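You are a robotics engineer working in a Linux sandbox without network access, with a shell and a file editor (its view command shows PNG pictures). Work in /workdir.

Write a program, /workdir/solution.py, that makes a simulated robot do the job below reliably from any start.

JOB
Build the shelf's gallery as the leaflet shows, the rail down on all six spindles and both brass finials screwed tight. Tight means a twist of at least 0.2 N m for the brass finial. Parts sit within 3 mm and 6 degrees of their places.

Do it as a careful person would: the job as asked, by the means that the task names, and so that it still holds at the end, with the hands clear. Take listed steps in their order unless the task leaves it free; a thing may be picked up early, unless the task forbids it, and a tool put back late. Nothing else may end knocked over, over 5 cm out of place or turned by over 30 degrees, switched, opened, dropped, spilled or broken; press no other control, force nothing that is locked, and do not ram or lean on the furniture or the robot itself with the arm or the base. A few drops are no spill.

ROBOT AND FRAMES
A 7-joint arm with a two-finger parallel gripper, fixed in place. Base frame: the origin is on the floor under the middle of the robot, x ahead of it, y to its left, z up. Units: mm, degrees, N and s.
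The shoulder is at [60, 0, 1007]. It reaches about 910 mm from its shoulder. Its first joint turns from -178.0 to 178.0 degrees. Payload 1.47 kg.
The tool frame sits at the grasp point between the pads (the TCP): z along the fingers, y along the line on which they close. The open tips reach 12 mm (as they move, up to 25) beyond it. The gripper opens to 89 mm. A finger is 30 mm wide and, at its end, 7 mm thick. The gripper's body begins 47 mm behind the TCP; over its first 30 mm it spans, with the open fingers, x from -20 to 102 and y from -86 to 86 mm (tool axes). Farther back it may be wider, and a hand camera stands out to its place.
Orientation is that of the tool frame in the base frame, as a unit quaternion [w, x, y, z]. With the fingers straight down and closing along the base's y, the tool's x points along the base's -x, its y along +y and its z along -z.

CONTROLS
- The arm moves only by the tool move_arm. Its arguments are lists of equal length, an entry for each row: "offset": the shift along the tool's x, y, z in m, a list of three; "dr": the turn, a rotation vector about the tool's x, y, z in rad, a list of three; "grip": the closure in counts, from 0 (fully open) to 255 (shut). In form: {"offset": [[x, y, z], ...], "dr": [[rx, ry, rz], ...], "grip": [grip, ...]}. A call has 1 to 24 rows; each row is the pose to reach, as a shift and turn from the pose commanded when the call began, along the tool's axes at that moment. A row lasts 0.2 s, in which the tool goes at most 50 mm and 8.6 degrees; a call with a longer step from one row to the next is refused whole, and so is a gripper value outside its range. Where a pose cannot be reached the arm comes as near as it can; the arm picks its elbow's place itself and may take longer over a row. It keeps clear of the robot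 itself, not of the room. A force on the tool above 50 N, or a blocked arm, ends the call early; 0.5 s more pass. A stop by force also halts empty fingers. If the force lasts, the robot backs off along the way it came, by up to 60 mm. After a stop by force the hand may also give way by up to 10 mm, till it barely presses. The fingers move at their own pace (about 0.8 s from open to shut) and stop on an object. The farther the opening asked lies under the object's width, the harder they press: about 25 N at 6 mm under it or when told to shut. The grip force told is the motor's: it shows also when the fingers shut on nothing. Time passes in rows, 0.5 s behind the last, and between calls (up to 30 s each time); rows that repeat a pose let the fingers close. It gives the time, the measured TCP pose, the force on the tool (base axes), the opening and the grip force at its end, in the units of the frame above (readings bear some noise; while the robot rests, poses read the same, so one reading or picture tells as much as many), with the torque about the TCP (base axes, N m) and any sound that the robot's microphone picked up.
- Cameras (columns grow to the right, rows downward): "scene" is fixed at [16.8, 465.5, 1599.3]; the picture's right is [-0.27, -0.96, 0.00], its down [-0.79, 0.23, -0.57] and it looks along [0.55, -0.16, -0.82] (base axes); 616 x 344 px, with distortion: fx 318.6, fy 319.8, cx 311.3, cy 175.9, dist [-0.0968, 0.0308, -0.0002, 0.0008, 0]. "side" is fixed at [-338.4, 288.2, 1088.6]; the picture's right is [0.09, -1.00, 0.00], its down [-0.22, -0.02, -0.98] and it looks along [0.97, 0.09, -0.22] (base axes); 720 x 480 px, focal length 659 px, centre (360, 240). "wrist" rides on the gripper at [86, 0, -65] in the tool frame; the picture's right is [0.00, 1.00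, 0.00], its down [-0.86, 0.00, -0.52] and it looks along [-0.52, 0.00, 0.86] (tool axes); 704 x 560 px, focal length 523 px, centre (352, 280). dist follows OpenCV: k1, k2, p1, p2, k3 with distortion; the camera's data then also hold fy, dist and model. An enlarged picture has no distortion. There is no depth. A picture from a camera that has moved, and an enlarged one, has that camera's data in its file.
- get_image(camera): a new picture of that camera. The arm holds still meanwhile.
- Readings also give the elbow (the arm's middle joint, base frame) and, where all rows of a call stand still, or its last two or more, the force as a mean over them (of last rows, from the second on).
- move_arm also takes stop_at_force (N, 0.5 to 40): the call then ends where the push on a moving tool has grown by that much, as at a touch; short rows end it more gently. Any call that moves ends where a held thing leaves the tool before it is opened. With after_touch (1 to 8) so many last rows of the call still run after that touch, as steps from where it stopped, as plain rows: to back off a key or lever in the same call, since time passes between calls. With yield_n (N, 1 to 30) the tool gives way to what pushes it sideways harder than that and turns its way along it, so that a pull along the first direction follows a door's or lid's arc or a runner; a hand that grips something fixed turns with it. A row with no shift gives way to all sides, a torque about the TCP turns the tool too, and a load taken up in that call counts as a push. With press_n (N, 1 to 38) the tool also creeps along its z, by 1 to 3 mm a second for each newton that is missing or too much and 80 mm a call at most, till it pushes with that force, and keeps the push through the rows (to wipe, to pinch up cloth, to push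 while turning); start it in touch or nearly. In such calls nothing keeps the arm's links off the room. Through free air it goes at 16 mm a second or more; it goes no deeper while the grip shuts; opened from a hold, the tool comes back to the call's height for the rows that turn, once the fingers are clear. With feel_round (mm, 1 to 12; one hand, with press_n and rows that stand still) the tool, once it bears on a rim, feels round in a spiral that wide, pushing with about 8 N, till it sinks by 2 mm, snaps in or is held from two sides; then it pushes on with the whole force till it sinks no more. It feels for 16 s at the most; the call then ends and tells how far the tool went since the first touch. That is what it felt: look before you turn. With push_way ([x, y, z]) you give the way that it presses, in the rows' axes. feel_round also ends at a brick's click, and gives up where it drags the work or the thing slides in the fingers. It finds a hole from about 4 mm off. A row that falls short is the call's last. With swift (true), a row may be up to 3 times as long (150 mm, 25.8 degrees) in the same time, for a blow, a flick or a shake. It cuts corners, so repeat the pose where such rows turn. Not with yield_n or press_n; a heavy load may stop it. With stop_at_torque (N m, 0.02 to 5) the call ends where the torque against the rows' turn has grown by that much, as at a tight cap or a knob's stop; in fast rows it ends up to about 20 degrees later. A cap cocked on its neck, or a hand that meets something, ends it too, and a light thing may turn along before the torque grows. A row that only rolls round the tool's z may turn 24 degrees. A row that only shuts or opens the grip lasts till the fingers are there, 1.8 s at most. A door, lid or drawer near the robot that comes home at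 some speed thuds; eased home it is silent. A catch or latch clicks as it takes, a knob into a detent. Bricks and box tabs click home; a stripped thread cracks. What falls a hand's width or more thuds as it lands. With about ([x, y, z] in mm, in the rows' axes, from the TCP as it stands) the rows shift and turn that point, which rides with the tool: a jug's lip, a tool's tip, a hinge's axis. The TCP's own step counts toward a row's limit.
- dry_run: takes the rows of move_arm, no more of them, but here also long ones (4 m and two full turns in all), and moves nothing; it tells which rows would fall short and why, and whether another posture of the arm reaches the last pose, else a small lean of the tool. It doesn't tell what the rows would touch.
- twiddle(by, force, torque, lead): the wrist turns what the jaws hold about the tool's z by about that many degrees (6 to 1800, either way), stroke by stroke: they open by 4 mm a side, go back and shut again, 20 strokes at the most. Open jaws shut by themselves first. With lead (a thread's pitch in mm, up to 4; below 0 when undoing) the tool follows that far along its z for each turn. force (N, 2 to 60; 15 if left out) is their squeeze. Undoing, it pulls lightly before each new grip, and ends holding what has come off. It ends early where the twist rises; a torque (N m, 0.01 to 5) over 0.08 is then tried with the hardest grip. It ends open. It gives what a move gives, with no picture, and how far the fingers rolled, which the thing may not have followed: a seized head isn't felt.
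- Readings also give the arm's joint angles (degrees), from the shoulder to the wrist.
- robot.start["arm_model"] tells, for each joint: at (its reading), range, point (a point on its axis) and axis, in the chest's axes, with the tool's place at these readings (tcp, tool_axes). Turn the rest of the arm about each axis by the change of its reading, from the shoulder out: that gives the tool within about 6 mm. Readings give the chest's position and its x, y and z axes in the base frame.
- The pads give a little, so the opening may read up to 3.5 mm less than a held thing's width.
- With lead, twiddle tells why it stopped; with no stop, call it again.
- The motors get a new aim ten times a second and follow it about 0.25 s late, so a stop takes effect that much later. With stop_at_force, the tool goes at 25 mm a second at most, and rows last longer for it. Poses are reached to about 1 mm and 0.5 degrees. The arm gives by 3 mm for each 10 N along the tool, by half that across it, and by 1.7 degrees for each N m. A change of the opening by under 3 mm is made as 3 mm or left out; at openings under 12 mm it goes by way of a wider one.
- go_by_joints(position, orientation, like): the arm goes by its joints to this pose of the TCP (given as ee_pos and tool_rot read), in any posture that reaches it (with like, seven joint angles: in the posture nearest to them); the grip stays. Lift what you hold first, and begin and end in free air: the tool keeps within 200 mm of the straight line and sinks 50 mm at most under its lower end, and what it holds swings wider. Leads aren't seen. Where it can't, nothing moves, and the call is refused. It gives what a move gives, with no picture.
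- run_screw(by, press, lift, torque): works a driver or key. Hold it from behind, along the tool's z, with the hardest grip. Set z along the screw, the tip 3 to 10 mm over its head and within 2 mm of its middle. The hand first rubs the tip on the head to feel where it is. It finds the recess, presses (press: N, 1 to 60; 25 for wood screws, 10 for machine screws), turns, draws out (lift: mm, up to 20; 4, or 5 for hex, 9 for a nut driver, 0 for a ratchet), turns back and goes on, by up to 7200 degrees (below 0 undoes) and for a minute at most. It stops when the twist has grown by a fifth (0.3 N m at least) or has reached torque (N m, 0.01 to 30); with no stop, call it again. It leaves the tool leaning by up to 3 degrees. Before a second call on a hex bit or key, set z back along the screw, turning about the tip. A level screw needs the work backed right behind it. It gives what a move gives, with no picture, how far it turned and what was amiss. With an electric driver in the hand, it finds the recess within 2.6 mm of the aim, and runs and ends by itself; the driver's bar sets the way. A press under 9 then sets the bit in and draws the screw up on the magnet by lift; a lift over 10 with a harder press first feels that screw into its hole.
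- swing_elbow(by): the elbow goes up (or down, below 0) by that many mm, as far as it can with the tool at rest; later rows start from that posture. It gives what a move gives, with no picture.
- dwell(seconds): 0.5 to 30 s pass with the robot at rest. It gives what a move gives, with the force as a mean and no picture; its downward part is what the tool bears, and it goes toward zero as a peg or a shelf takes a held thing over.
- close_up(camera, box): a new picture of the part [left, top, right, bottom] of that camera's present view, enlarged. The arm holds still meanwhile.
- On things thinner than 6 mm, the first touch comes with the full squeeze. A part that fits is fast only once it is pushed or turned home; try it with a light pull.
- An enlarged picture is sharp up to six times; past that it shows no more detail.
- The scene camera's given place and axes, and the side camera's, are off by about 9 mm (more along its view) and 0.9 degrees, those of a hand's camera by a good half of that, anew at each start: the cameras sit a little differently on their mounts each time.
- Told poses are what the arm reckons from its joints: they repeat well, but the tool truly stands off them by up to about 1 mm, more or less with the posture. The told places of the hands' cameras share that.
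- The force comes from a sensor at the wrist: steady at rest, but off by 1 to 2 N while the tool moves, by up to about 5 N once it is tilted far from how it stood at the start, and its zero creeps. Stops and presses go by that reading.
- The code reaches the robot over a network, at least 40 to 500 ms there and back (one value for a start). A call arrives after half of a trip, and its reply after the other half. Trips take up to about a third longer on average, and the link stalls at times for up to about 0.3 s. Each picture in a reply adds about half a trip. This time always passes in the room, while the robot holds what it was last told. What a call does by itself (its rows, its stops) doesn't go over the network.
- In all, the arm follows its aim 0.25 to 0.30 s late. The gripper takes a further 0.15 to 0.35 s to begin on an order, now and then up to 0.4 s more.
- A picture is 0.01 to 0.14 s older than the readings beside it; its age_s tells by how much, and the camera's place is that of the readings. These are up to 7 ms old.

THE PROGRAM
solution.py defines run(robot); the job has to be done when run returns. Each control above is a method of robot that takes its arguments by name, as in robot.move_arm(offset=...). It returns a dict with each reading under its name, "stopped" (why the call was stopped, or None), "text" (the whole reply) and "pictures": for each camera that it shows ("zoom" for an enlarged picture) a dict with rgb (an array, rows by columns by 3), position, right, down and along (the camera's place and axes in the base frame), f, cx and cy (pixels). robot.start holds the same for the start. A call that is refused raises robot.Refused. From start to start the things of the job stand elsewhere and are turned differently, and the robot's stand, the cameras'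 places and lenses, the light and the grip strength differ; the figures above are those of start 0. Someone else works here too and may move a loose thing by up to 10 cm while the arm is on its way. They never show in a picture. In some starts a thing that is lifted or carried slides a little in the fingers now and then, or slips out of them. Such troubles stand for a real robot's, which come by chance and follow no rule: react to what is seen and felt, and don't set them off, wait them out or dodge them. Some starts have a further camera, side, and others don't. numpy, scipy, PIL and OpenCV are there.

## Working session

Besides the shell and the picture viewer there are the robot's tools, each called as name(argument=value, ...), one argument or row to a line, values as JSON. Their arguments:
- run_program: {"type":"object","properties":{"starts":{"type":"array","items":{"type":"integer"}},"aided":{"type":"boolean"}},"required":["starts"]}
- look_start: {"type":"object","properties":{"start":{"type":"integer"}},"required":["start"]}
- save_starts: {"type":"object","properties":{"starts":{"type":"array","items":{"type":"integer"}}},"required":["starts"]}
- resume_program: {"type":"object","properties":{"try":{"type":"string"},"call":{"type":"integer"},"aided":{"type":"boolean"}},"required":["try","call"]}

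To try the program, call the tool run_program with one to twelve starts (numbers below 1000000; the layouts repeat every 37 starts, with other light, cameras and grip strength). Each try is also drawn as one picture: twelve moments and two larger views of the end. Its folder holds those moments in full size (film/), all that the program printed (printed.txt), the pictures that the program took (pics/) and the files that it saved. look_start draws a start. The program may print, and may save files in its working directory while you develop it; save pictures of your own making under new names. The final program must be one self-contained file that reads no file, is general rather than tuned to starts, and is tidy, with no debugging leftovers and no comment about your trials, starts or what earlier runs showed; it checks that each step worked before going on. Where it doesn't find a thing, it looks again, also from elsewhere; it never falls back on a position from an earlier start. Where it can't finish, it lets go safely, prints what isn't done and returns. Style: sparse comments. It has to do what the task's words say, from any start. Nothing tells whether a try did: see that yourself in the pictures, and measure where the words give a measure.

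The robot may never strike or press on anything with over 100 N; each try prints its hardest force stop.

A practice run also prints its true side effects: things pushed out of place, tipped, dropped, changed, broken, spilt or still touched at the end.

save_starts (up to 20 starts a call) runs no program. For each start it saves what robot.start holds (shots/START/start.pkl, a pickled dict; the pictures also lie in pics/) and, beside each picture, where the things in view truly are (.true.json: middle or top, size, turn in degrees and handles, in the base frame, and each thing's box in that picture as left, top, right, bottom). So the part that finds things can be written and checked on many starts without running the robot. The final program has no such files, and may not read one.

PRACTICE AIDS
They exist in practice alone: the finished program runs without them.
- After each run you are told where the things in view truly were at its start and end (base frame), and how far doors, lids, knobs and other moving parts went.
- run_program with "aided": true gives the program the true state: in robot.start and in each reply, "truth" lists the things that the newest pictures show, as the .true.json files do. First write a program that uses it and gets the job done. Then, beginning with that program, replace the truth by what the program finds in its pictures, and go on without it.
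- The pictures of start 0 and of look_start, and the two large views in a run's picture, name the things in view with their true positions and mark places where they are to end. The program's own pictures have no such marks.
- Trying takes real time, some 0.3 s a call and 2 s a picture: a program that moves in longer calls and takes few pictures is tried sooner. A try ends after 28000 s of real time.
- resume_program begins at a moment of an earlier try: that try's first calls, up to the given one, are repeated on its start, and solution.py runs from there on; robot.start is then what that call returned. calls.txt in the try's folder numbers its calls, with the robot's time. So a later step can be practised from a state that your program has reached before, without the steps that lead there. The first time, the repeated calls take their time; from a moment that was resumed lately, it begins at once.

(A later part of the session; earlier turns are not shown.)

run_program(
  starts=[29,36,12,0,4],
  aided=true,
)

```text
start 29: the program ran to its end; ended at 1733 s after 849 calls; force stops 0; side effects: none; picture: runs/021_start29/film.png
truly, at the start (base frame, mm): pine shelf board middle [468.0, 321.0, 791.0], turned -43.0 degrees; white gallery spindle middle [225.0, 558.0, 787.0], turned -43.0 degrees; green gallery spindle middle [276.0, 510.0, 787.0], turned -43.0 degrees; white gallery spindle middle [266.0, 602.0, 787.0], turned -43.0 degrees; gallery post middle [228.0, 512.0, 777.0], turned 52.0 degrees; white gallery spindle middle [615.0, 71.0, 787.0], turned -45.0 degrees; green gallery spindle middle [665.0, 21.0, 787.0], turned -45.0 degrees; white gallery spindle middle [658.0, 113.0, 787.0], turned -45.0 degrees; gallery post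 middle [749.0, 193.0, 768.0], turned -134.0 degrees; gallery rail middle [378.0, 134.0, 746.0], turned -47.0 degrees; brass finial middle [222.0, 643.0, 752.0], turned 163.0 degrees; brass finial middle [638.0, -53.0, 752.0], turned -104.0 degrees; baluster board middle [679.0, 85.0, 749.0], turned -45.0 degrees; rail board middle [359.0, 234.0, 748.0], turned -47.0 degrees
truly, at the end (base frame, mm): pine shelf board middle [468.0, 321.0, 791.0], turned -43.0 degrees; white gallery spindle middle [225.0, 558.0, 787.0], turned -43.0 degrees; green gallery spindle middle [276.0, 510.0, 787.0], turned -43.0 degrees; white gallery spindle middle [266.0, 602.0, 787.0], turned -43.0 degrees; gallery post middle [228.0, 512.0, 777.0], turned 52.0 degrees; white gallery spindle middle [615.0, 71.0, 787.0], turned -45.0 degrees; green gallery spindle middle [665.0, 21.0, 787.0], turned -45.0 degrees; white gallery spindle middle [658.0, 113.0, 787.0], turned -45.0 degrees; gallery post middle [749.0, 193.0, 768.0], turned -134.0 degrees; gallery rail middle [375.0, 129.0, 746.0], turned -48.0 degrees; brass finial middle [222.0, 643.0, 752.0], turned 163.0 degrees; brass finial middle [638.0, -53.0, 752.0], turned -104.0 degrees; rail board middle [360.0, 234.0, 748.0], turned -46.0 degrees; baluster board middle [679.0, 85.0, 749.0], turned -45.0 degrees
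looking again: no clear way for the arm
looking again: it slipped out of the fingers
looking again: no clear way for the arm
looking again: no clear way for the arm
looking again: no clear way for the arm
looking again: no clear way for the arm
looking again: no clear way for the arm
looking again: no clear way for the arm
looking again: no clear way for the arm
looking again: no clear way for the arm
looking again: no clear way for the arm
looking again: no clear way for the arm
looking again: no clear way for the arm
looking again: no clear way for the arm
looking again: no clear way for the arm
looking again: no clear way for the arm
looking again: no clear way for the arm
looking again: no clear way for the arm
looking again: no clear way for the arm
looking again: no clear way for the arm
looking again: no clear way for the arm
not done: post 1 is not in its place; white spindle 2 is not in its place; green spindle 3 is not in its place; white spindle 4 is not in its place; white spindle 5 is not in its place; green spindle 6 is not in its place; white spindle 7 is not in its place; post 8 is not in its place; the rail is not down; finial 1 is not tight; finial 2 is not tight

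start 36: the program ran to its end; ended at 1815 s after 855 calls; force stops 0; side effects: none; picture: runs/021_start36/film.png
truly, at the start (base frame, mm): pine shelf board middle [474.0, 403.0, 791.0], turned -45.0 degrees; white gallery spindle middle [162.0, 594.0, 787.0], turned -45.0 degrees; green gallery spindle middle [212.0, 545.0, 787.0], turned -45.0 degrees; white gallery spindle middle [205.0, 636.0, 787.0], turned -45.0 degrees; gallery post middle [268.0, 641.0, 777.0], turned 68.0 degrees; white gallery spindle middle [615.0, 142.0, 787.0], turned -45.0 degrees; green gallery spindle middle [665.0, 92.0, 787.0], turned -45.0 degrees; white gallery spindle middle [658.0, 184.0, 787.0], turned -45.0 degrees; gallery post middle [779.0, 132.0, 768.0], turned 88.0 degrees; gallery rail middle [369.0, 208.0, 746.0], turned 138.0 degrees; brass finial middle [156.0, 541.0, 761.0], turned 35.0 degrees; brass finial middle [775.0, 195.0, 761.0], turned -21.0 degrees; rail board middle [368.0, 297.0, 748.0], turned -45.0 degrees; spindle board middle [226.0, 608.0, 749.0], turned -45.0 degrees
truly, at the end (base frame, mm): 
looking again: no clear way for the arm
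looking again: no clear way for the arm
looking again: no clear way for the arm
looking again: no clear way for the arm
looking again: no clear way for the arm
looking again: no clear way for the arm
looking again: no clear way for the arm
looking again: no clear way for the arm
looking again: no clear way for the arm
looking again: no clear way for the arm
looking again: no clear way for the arm
looking again: no clear way for the arm
looking again: no clear way for the arm
looking again: no clear way for the arm
looking again: no clear way for the arm
looking again: no clear way for the arm
looking again: no clear way for the arm
looking again: no clear way for the arm
looking again: no clear way for the arm
looking again: no clear way for the arm
looking again: no clear way for the arm
not done: post 1 is not in its place; white spindle 2 is not in its place; green spindle 3 is not in its place; white spindle 4 is not in its place; white spindle 5 is not in its place; green spindle 6 is not in its place; white spindle 7 is not in its place; post 8 is not in its place; the rail is not down; finial 1 is not tight; finial 2 is not tight

start 12: the program ran to its end; ended at 308 s after 175 calls; force stops 0; side effects: none; picture: runs/021_start12/film.png
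truly, at the start (base frame, mm): pine shelf board middle [530.0, 322.0, 791.0], turned -46.0 degrees; white gallery spindle middle [198.0, 488.0, 787.0], turned -45.0 degrees; green gallery spindle middle [247.0, 439.0, 787.0], turned -45.0 degrees; white gallery spindle middle [240.0, 530.0, 787.0], turned -45.0 degrees; gallery post middle [217.0, 615.0, 751.0], turned -135.0 degrees; white gallery spindle middle [654.0, 31.0, 787.0], turned -43.0 degrees; green gallery spindle middle [705.0, -17.0, 787.0], turned -43.0 degrees; white gallery spindle middle [695.0, 74.0, 787.0], turned -43.0 degrees; gallery post middle [592.0, 51.0, 768.0], turned 154.0 degrees; gallery rail middle [378.0, 150.0, 751.0], turned 136.0 degrees; brass finial middle [357.0, 604.0, 752.0], turned -7.0 degrees; brass finial middle [856.0, 45.0, 752.0], turned -58.0 degrees; rail board middle [445.0, 169.0, 748.0], turned -41.0 degrees; baluster board middle [717.0, 47.0, 749.0], turned -43.0 degrees
truly, at the end (base frame, mm): pine shelf board middle [530.0, 322.0, 791.0], turned -46.0 degrees; white gallery spindle middle [198.0, 488.0, 787.0], turned -45.0 degrees; green gallery spindle middle [247.0, 439.0, 787.0], turned -45.0 degrees; white gallery spindle middle [240.0, 530.0, 787.0], turned -45.0 degrees; gallery post middle [217.0, 615.0, 751.0], turned -135.0 degrees; white gallery spindle middle [654.0, 31.0, 787.0], turned -43.0 degrees; green gallery spindle middle [705.0, -17.0, 787.0], turned -43.0 degrees; white gallery spindle middle [695.0, 74.0, 787.0], turned -43.0 degrees; gallery post middle [592.0, 51.0, 768.0], turned 154.0 degrees; gallery rail middle [539.0, 334.0, 768.0], turned -45.0 degrees; brass finial middle [357.0, 604.0, 752.0], turned -7.0 degrees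; brass finial middle [856.0, 45.0, 752.0], turned -58.0 degrees; spindle board middle [261.0, 502.0, 749.0], turned -45.0 degrees; rail board middle [445.0, 169.0, 748.0], turned -41.0 degrees; shelf leaflet middle [774.0, 439.0, 873.0], turned -41.0 degrees
looking again: the rail is not where it was
looking again: the rail is not where it was
<run_path>._Done

start 0: the program ran to its end; ended at 137 s after 80 calls; force stops 0; side effects: none; picture: runs/021_start0/film.png
truly, at the start (base frame, mm): pine shelf board middle [580.0, 386.0, 791.0], turned -45.0 degrees; white gallery spindle middle [268.0, 559.0, 787.0], turned -45.0 degrees; green gallery spindle middle [318.0, 509.0, 787.0], turned -45.0 degrees; white gallery spindle middle [311.0, 601.0, 787.0], turned -45.0 degrees; gallery post middle [310.0, 421.0, 768.0], turned 59.0 degrees; white gallery spindle middle [706.0, 105.0, 787.0], turned -55.0 degrees; green gallery spindle middle [746.0, 48.0, 787.0], turned -55.0 degrees; white gallery spindle middle [755.0, 139.0, 787.0], turned -55.0 degrees; gallery post middle [872.0, 215.0, 768.0], turned -155.0 degrees; gallery rail middle [506.0, 295.0, 746.0], turned -43.0 degrees; brass finial middle [374.0, 607.0, 761.0], turned -121.0 degrees; brass finial middle [792.0, 47.0, 761.0], turned 118.0 degrees; rail board middle [496.0, 235.0, 748.0], turned -45.0 degrees; baluster board middle [771.0, 108.0, 749.0], turned -55.0 degrees
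truly, at the end (base frame, mm): pine shelf board middle [580.0, 386.0, 791.0], turned -45.0 degrees; white gallery spindle middle [268.0, 559.0, 787.0], turned -45.0 degrees; green gallery spindle middle [318.0, 509.0, 787.0], turned -45.0 degrees; white gallery spindle middle [311.0, 601.0, 787.0], turned -45.0 degrees; gallery post middle [310.0, 421.0, 768.0], turned 59.0 degrees; white gallery spindle middle [706.0, 105.0, 787.0], turned -55.0 degrees; green gallery spindle middle [746.0, 48.0, 787.0], turned -55.0 degrees; white gallery spindle middle [755.0, 139.0, 787.0], turned -55.0 degrees; gallery post middle [872.0, 215.0, 768.0], turned -155.0 degrees; gallery rail middle [495.0, 235.0, 763.0], turned -45.0 degrees; brass finial middle [374.0, 607.0, 761.0], turned -121.0 degrees; brass finial middle [792.0, 47.0, 761.0], turned 118.0 degrees; rail board middle [496.0, 235.0, 748.0], turned -45.0 degrees; spindle board middle [332.0, 573.0, 749.0], turned -45.0 degrees; shelf leaflet middle [717.0, 560.0, 873.0], turned -45.0 degrees
<run_path>._Done

start 4: the program ran to its end; ended at 256 s after 118 calls; force stops 0; side effects: none; picture: runs/021_start4/film.png
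truly, at the start (base frame, mm): pine shelf board middle [549.0, 353.0, 791.0], turned -43.0 degrees; white gallery spindle middle [187.0, 532.0, 787.0], turned -51.0 degrees; green gallery spindle middle [232.0, 478.0, 787.0], turned -51.0 degrees; white gallery spindle middle [234.0, 570.0, 787.0], turned -51.0 degrees; gallery post middle [276.0, 397.0, 768.0], turned 49.0 degrees; white gallery spindle middle [691.0, -26.0, 787.0], turned -12.0 degrees; green gallery spindle middle [760.0, -40.0, 787.0], turned -12.0 degrees; white gallery spindle middle [704.0, 33.0, 787.0], turned -12.0 degrees; gallery post middle [792.0, 2.0, 777.0], turned -111.0 degrees; gallery rail middle [485.0, 257.0, 751.0], turned 132.0 degrees; brass finial middle [355.0, 660.0, 752.0], turned 22.0 degrees; brass finial middle [706.0, 127.0, 761.0], turned -120.0 degrees; spindle board middle [252.0, 540.0, 749.0], turned -51.0 degrees; rail board middle [438.0, 226.0, 748.0], turned -45.0 degrees
truly, at the end (base frame, mm): pine shelf board middle [549.0, 353.0, 791.0], turned -43.0 degrees; white gallery spindle middle [187.0, 532.0, 787.0], turned -51.0 degrees; green gallery spindle middle [232.0, 478.0, 787.0], turned -51.0 degrees; white gallery spindle middle [234.0, 570.0, 787.0], turned -51.0 degrees; gallery post middle [276.0, 397.0, 768.0], turned 49.0 degrees; white gallery spindle middle [691.0, -26.0, 787.0], turned -12.0 degrees; green gallery spindle middle [760.0, -40.0, 787.0], turned -12.0 degrees; white gallery spindle middle [704.0, 33.0, 787.0], turned -12.0 degrees; gallery post middle [792.0, 2.0, 777.0], turned -111.0 degrees; gallery rail middle [437.0, 226.0, 763.0], turned 135.0 degrees; brass finial middle [355.0, 660.0, 752.0], turned 22.0 degrees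; brass finial middle [706.0, 127.0, 761.0], turned -120.0 degrees; rail board middle [438.0, 226.0, 748.0], turned -45.0 degrees; baluster board middle [737.0, 21.0, 749.0], turned -12.0 degrees
<run_path>._Done
```

```bash
cd /workdir; for s in 29 36 12; do echo == $s; W=170 ./lg 021_start$s | cut -c1-170 | head -70; done
```

```text
== 29
< calibrate (T[-1.1  3.3 -6.4] z[-0.01 -0.01  1.  ] T[445.1 294.9 760.9] z[0. 0. 1.] 0.40)  
< fit_rail (T[379.1 133.8 745. ] z[0. 0. 1.] 0.96)  
< take_stock None table 738.9 rail T[379.1 133.8 745. ] z[0. 0. 1.] boards 3 leaflet True parts green spindle@[276.5 510.4 787.7]/0 green spindle@[665.5  21.7 787.1]/1 po
> handle_rail
< fit_rail (T[378.8 133.3 745.9] z[0.01 0.01 1.  ] 0.90)  
< inspect_rail None T[378.8 133.3 745.9] z[-0.01 -0.01 -1.  ] 15s
< rail_grasp (inf None)  
< rail_grasp (473.76 G(psi-180 lean1 x-50 z27 open36.00000000004084 w22))  
#40 2  p [438.9   2.6 901.4] F [ 0.   0.5 -0.2] w 35.6 
hover fit share 1.00 d [ 0.   -0.19 -0.5 ] r [ 0.01 -0.03  0.1 ] [43]
#44 1  p [413.4  97.5 827.6] F [-0.1  0.1  0. ] w 35.6 
#45 16 {'sf': 4.0} p [412.8  96.3 773.7] F [ 0.   0.2 -0.1] w 35.6 
#46 2  p [412.7  96.3 773.8] F [-0.4  0.5  0.7] w 22.0 
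#47 8  p [412.8  96.7 829.6] F [-0.1  0.2 -0.6] w 22.0 
> lay_rail list48
! land no clear way for the arm
! lay_rail no clear way for the arm
! handle_rail no clear way for the arm
PRINT looking again: no clear way for the arm
> put_away
#48 13 {'sf': 4} p [412.8  96.7 883.2] F [ 0.1  0.4 -0.7] w 22.0 
! land no clear way for the arm
#49 24 {'sf': 2.5} p [413.   96.6 773.9] F [ 0.1  0.1 -0.5] w 22.0 
#50 4 {'sf': 2.5} p [413.3  96.7 773.8] F [-0.6  0.   0.8] w 22.0 stopped in row 2: TOUCH
#51 2  p [413.2  96.6 773.8] F [-0.2  0.1 -0.2] w 29.2 
#52 13 {'sf': 8} p [413.7  97.2 828.8] F [-0.2  0.5 -0.1] w 29.2 
> survey
< track_shelf True share 0.77 d [-0.32  0.92 -0.11] r [0.   0.   0.09] [55, 57, 59] 
< audit None seated [] railed False capped set() 
< fit_rail (T[379.1 133.8 743.6] z[0.01 0.01 1.  ] 0.96)  
< take_stock None table 738.9 rail T[379.1 133.8 743.6] z[0.01 0.01 1.  ] boards 3 leaflet True parts green spindle@[665.8  21.7 786.2]/0 green spindle@[276.4 510.7 786
> handle_rail
< fit_rail (T[378.8 133.4 745.7] z[0.01 0.01 1.  ] 0.88)  
< inspect_rail None T[378.8 133.4 745.7] z[-0.01 -0.01 -1.  ] 20s
< rail_grasp (inf None)  
< rail_grasp (477.37 G(psi-180 lean1 x-50 z27 open36.00000000004084 w22))  
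#80 2  p [249.6 207.9 900.6] F [-0.2  0.5  0. ] w 36.0 
hover fit share 1.00 d [ 0.   -0.28 -0.52] r [ 0.01 -0.03  0.16] [83]
#84 1  p [413.6  97.9 828.1] F [0.  0.4 0.2] w 36.0 
#85 16 {'sf': 4.0} p [412.9  96.8 773.6] F [-0.4  0.1  0.1] w 36.0 
#86 2  p [412.7  96.7 773.8] F [ 0.  -0.1  1.1] w 22.0 
#87 8  p [413.4  96.8 791.4] F [-0.4  0.   0. ] w 0.0 stopped in row 5: the held thing left the tool; the commanded pose is now the measured one
! handle_rail it slipped out of the fingers
PRINT looking again: it slipped out of the fingers
> put_away
#88 2  p [413.3  96.6 791.2] F [-0.1  0.3 -0.2] w 28.8 
#89 13 {'sf': 8} p [413.9  97.2 846.6] F [ 0.1  0.3 -0.1] w 28.8 
> survey
< track_shelf True share 0.82 d [ 0.18 -0.18  0.24] r [ 0.    0.   -0.01] [92, 94, 96] 
< audit None seated [] railed False capped set() 
< fit_rail (T[378.7 133.4 745. ] z[0. 0. 1.] 0.96)  
< take_stock None table 738.9 rail T[378.7 133.4 745. ] z[0. 0. 1.] boards 3 leaflet True parts green spindle@[665.6  21.8 787. ]/1 green spindle@[276.6 510.5 786.8]/0 
> handle_rail
< fit_rail (T[378.1 132.9 745.9] z[0.01 0.01 1.  ] 0.90)  
< inspect_rail None T[378.1 132.9 745.9] z[-0.01 -0.01 -1.  ] 17s
< rail_grasp (inf None)  
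< rail_grasp (458.55 G(psi-180 lean0 x-50 z24 open28.000000000040846 w22))  
#117 2  p [249.1 207.8 901.6] F [0.4 0.3 0. ] w 28.8 
hover fit share 1.00 d [ 0.   -0.22 -0.46] r [ 0.01 -0.03  0.09] [120]
#121 1  p [413.   96.5 824.7] F [0.3 0.4 0.1] w 28.8 
#122 16 {'sf': 4.0} p [412.2  95.8 770.4] F [-0.1  0.3  0. ] w 28.8 
#123 2  p [412.1  95.8 770.4] F [-0.3 -0.1 -0.2] w 22.0 
#124 8  p [411.8  95.9 825.3] F [ 0.2  0.3 -0.4] w 22.0 
> lay_rail list48
! land no clear way for the arm
! lay_rail no clear way for the arm
! handle_rail no clear way for the arm
PRINT looking again: no clear way for the arm
> put_away
#125 13 {'sf': 4} p [412.4  96.  879.7] F [ 0.4  0.1 -0.7] w 22.0 
== 36
< calibrate (T[ 0.8 -2.1 -4.6] z[-0.01 -0.    1.  ] T[449.7 377.5 761.7] z[0. 0. 1.] 0.41)  
< fit_rail (T[369.9 206.7 746.4] z[-0.   -0.01  1.  ] 0.91)  3s
< take_stock None table 739.7 rail T[369.9 206.7 746.4] z[-0.   -0.01  1.  ] boards 3 leaflet True parts green spindle@[213.  543.4 787.8]/0 green spindle@[665.3  91.5 78
> handle_rail
< fit_rail (T[369.8 206.8 746.4] z[0. 0. 1.] 0.95)  
< inspect_rail None T[369.8 206.8 746.4] z[-0. -0. -1.] 17s
< rail_grasp (inf None)  
< rail_grasp (431.42 G(psi-180 lean0 x-25 z24 open28.000000000040846 w22))  
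#42 2  p [439.6  84.4 906.5] F [0.3 0.7 0.1] w 28.1 
hover fit share 1.00 d [ 0.    0.18 -0.27] r [-0.   -0.    0.03] [45]
#46 1  p [388.6 190.4 825.7] F [-0.1  0.3  0. ] w 28.1 
#47 16 {'sf': 4.0} p [388.7 190.9 770.4] F [0.3 0.6 0.4] w 28.1 
#48 2  p [388.7 190.9 770.6] F [-0.1  0.4  0.4] w 22.1 
#49 8  p [388.4 190.7 825.5] F [ 0.   0.2 -0.9] w 22.1 
> lay_rail list48
! land no clear way for the arm
! lay_rail no clear way for the arm
! handle_rail no clear way for the arm
PRINT looking again: no clear way for the arm
> put_away
#50 13 {'sf': 4} p [388.8 190.3 881.6] F [-0.1  0.  -0.6] w 22.1 
! land no clear way for the arm
#51 24 {'sf': 2.5} p [389.  190.3 771.5] F [-0.3  0.2 -0.4] w 22.1 
#52 4 {'sf': 2.5} p [389.  190.1 770.6] F [-0.1  0.  -0.2] w 22.1 stopped in row 3: TOUCH
#53 2  p [389.  190.4 770.8] F [0.  0.1 0.1] w 29.7 
#54 13 {'sf': 8} p [389.1 190.7 825. ] F [0.1 0.2 0. ] w 29.7 
> survey
< track_shelf True share 0.88 d [ 0.25 -0.22 -0.11] r [0.   0.   0.04] [57, 59, 61] 
< audit None seated [] railed False capped set() 
< fit_rail (T[370.5 206.  747.4] z[0.   0.01 1.  ] 0.97)  
< take_stock None table 739.7 rail T[370.5 206.  747.4] z[0.   0.01 1.  ] boards 3 leaflet True parts green spindle@[665.4  90.9 787.2]/0 green spindle@[213.  543.5 787
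> handle_rail
< fit_rail (T[370.6 206.2 746.4] z[0. 0. 1.] 0.96)  
< inspect_rail None T[370.6 206.2 746.4] z[-0. -0. -1.] 17s
< rail_grasp (inf None)  
< rail_grasp (432.33 G(psi-180 lean0 x-25 z24 open28.000000000040846 w22))  
#82 2  p [237.1 266.3 907.1] F [-0.1  0.4  0. ] w 29.7 
hover fit share 1.00 d [-0.    0.41 -0.23] r [-0.   -0.    0.09] [85]
#86 1  p [390.2 190.2 824.9] F [-0.1  0.2  0.1] w 29.7 
#87 16 {'sf': 4.0} p [389.2 189.7 770.1] F [0.2 0.1 0.3] w 29.7 
#88 2  p [390.3 189.8 770.3] F [0.  0.2 0.1] w 22.1 
#89 8  p [389.5 189.3 825.5] F [ 0.1  0.1 -0.9] w 22.1 
> lay_rail list48
! land no clear way for the arm
! lay_rail no clear way for the arm
! handle_rail no clear way for the arm
PRINT looking again: no clear way for the arm
> put_away
#90 13 {'sf': 4} p [390.  189.7 880.6] F [-0.2  0.3 -0.6] w 22.1 
! land no clear way for the arm
#91 24 {'sf': 2.5} p [389.9 190.1 771.5] F [-0.2  0.2 -0.7] w 22.1 
#92 4 {'sf': 2.5} p [390.1 189.8 769.9] F [-0.4 -0.1 -0.1] w 22.1 stopped in row 3: TOUCH
#93 2  p [390.1 189.8 769.9] F [-0.4 -0.1  0.2] w 29.7 
#94 13 {'sf': 8} p [390.3 190.1 825. ] F [0.1 0.4 0. ] w 29.7 
> survey
< track_shelf True share 0.91 d [-0.07  0.02  0.05] r [ 0.    0.   -0.01] [97, 99, 101] 
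< audit None seated [] railed False capped set() 
< fit_rail (T[370.6 206.4 746.6] z[0.02 0.02 1.  ] 0.98)  
< take_stock None table 739.7 rail T[370.6 206.4 746.6] z[0.02 0.02 1.  ] boards 3 leaflet True parts green spindle@[665.4  91.1 787.3]/0 green spindle@[213.1 543.2 787
> handle_rail
< fit_rail (T[370.6 206.6 746.5] z[0. 0. 1.] 0.96)  
< inspect_rail None T[370.6 206.6 746.5] z[-0. -0. -1.] 21s
< rail_grasp (inf None)  
< rail_grasp (431.65 G(psi-180 lean0 x-25 z24 open28.000000000040846 w22))  
#122 2  p [236.8 266.5 906.8] F [-0.2  0.   0.2] w 29.7 
hover fit share 1.00 d [ 0.    0.18 -0.3 ] r [-0.   -0.    0.01] [125]
#126 1  p [389.3 190.4 825.7] F [-0.2 -0.1  0. ] w 29.7 
#127 16 {'sf': 4.0} p [389.8 190.3 770.8] F [0.  0.2 0.2] w 29.7 
#128 2  p [389.6 190.2 770.7] F [-0.1  0.3  0.2] w 22.1 
#129 8  p [389.7 189.8 825.8] F [-0.2  0.3 -0.7] w 22.1 
== 12
< calibrate (T[-4.5  7.3  0.2] z[ 0. -0.  1.] T[503.5 299.4 762.5] z[0. 0. 1.] 0.35)  
< fit_rail (T[371.9 149.5 745.8] z[-0.16 -0.15  0.98] 0.50)  
< take_stock None table 740.5 rail T[371.9 149.5 745.8] z[-0.16 -0.15  0.98] boards 3 leaflet True parts green spindle@[703.6 -16.  789.3]/0 post@[214.1 617.6 750.6]/90 g
> handle_rail
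< fit_rail (T[379.7 153.2 756.2] z[ 0.69  0.73 -0.02] 0.52)  
! inspect_rail the rail is not where it was
! handle_rail the rail is not where it was
PRINT looking again: the rail is not where it was
> put_away
> survey
< track_shelf True share 0.72 d [-0.24  0.22  0.12] r [0.   0.   0.12] [41, 43, 45] 
< audit None seated [] railed False capped set() 
< fit_rail (T[380.7 154.  761.1] z[-0.67 -0.75  0.  ] 0.60)  
< take_stock None table 740.5 rail T[380.7 154.  761.1] z[-0.67 -0.75  0.  ] boards 3 leaflet True parts green spindle@[703.7 -15.8 788.9]/1 green spindle@[245.  440.6 
> handle_rail
< fit_rail (T[378.8 155.2 758.1] z[-0.34 -0.31  0.89] 0.53)  
! inspect_rail the rail is not where it was
! handle_rail the rail is not where it was
PRINT looking again: the rail is not where it was
> put_away
> survey
< track_shelf True share 0.77 d [ 0.05  0.   -0.17] r [ 0.    0.   -0.02] [67, 69, 71] 
< audit None seated [] railed False capped set() 
< fit_rail (T[373.  149.9 747.2] z[0.03 0.03 1.  ] 0.37)  
< take_stock None table 740.5 rail None boards 3 leaflet True parts green spindle@[703.8 -15.7 788.6]/0 green spindle@[244.8 440.3 787. ]/1 post@[214.3 617.2 751.4]/91 
> survey
< track_shelf True share 0.61 d [ 0.14 -0.08 -0.11] r [ 0.    0.   -0.01] [85, 87, 89] 
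< audit None seated [] railed False capped set() 
< fit_rail (T[376.9 151.7 750.7] z[ 0.7   0.72 -0.  ] 0.91)  
< take_stock None table 740.5 rail T[376.9 151.7 750.7] z[ 0.7   0.72 -0.  ] boards 3 leaflet True parts green spindle@[245.2 440.4 787.3]/1 green spindle@[704.1 -15.7 
> handle_rail
< fit_rail (T[377.8 151.2 751.7] z[ 0.7   0.72 -0.01] 0.96)  
< inspect_rail None T[377.8 151.2 751.7] z[-0.7  -0.72  0.01] 26s
< rail_grasp (inf None)  
< rail_grasp (285.44 G(psi-180 lean0 x-25 z28 open27.000000000103682 w13))  
#128 2  p [434.6  19.4 909.7] F [-0.2 -0.1  0.2] w 27.8 
hover fit share 1.00 d [ 0.   -1.35  0.38] r [-0.06  0.01 -0.07] [131]
#132 1  p [395.3 135.  834.8] F [0.2 0.1 0.5] w 27.8 
#133 16 {'sf': 4.0} p [395.4 133.8 781.4] F [-0.2  0.2  0.4] w 27.8 
#134 2  p [395.3 133.8 781.4] F [-0.2 -0.1  0.6] w 12.9 
#135 8  p [395.6 133.3 837.1] F [ 0.2 -0.1 -0.3] w 12.9 
> lay_rail list16
REFUSED go_by_joints it found no way there; nothing moved [ 20.43  18.08   9.34 135.81 -30.9  -14.39 -73.  ] [512.97 342.73 854.87] [ 19.1 -26.4   6.  141.4 -16.9 -
< measure_hold False share 0.52 d [-0.    0.03 -0.38] r [-0.    0.06  0.02] [141] 
#142 1  p [513.1 342.6 825.2] F [-1.3 -0.5 -1.3] w 12.9 
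#143 14 {'sf': 2.5} p [513.4 342.5 799.2] F [-1.8 -0.5 -0.3] w 13.3 stopped in row 10: TOUCH
< land 1.58  18s
#144 2  p [512.9 342.3 799.3] F [-1.6 -0.7 -1.1] w 17.8 
#145 10 {'sf': 6} p [503.  332.9 799.7] F [-1.3 -0.9 -0.9] w 17.8 
#146 2  p [502.9 333.  799.6] F [-1.4 -0.7 -0.7] w 20.4 
#147 4  p [477.7 307.8 840.5] F [-1.9 -0.5 -1.2] w 20.4 
> survey
< track_shelf True share 0.66 d [ 0.01 -0.06 -0.18] r [ 0.    0.   -0.04] [150, 152, 154] 
< audit None seated [] railed False capped set() 
< fit_rail (T[537.4 335.6 770. ] z[0.03 0.03 1.  ] 0.81)  
< take_stock None table 740.5 rail T[537.4 335.6 770. ] z[0.03 0.03 1.  ] boards 3 leaflet True parts green spindle@[703.4 -15.7 789.3]/1 green spindle@[245.1 440.2 7
> handle_rail
< fit_rail (T[537.5 335.7 769.1] z[-0.01 -0.01  1.  ] 0.84)  
< inspect_rail None T[537.5 335.7 769.1] z[-0.01 -0.01  1.  ] 18s
< rail_grasp (40.28 G(psi0 lean1 x0 z21 open36.0 w22))  
Traceback (most recent call last):
try: _JOB[0]=Job(_Robot(robot)); main(_JOB[0])
def main(job): job.run()
self.step()
self.seat_next()
def _stop(self): raise _Done()
<run_path>._Done

PRINT <run_path>._Done
END calls 174 pics 78 real 341 cpu 106
```

```bash
cd /workdir && ls && wc -l src/*.py exp/*.py
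```

```text
__pycache__
build.sh
exp
lg
mont.py
pics
resume.py
runs
shots
solution.py
src
start0
tr.py
v
   159 src/a_base.py
   282 src/b_vision.py
    59 src/c_kinds.py
   100 src/d_space.py
   235 src/e_arm.py
   325 src/f_find.py
   273 src/g_scene.py
   190 src/h_plan.py
   395 src/i_job.py
    27 exp/ba.py
    82 exp/dev.py
    24 exp/e1.py
    27 exp/e2.py
    26 exp/e3.py
    42 exp/e4.py
    22 exp/fake.py
     9 exp/fing.py
    67 exp/lib0.py
     3 exp/rail.py
    17 exp/t_survey.py
     1 exp/truth_tab.py
    37 exp/vlib.py
    18 exp/x.py
  2420 total
```

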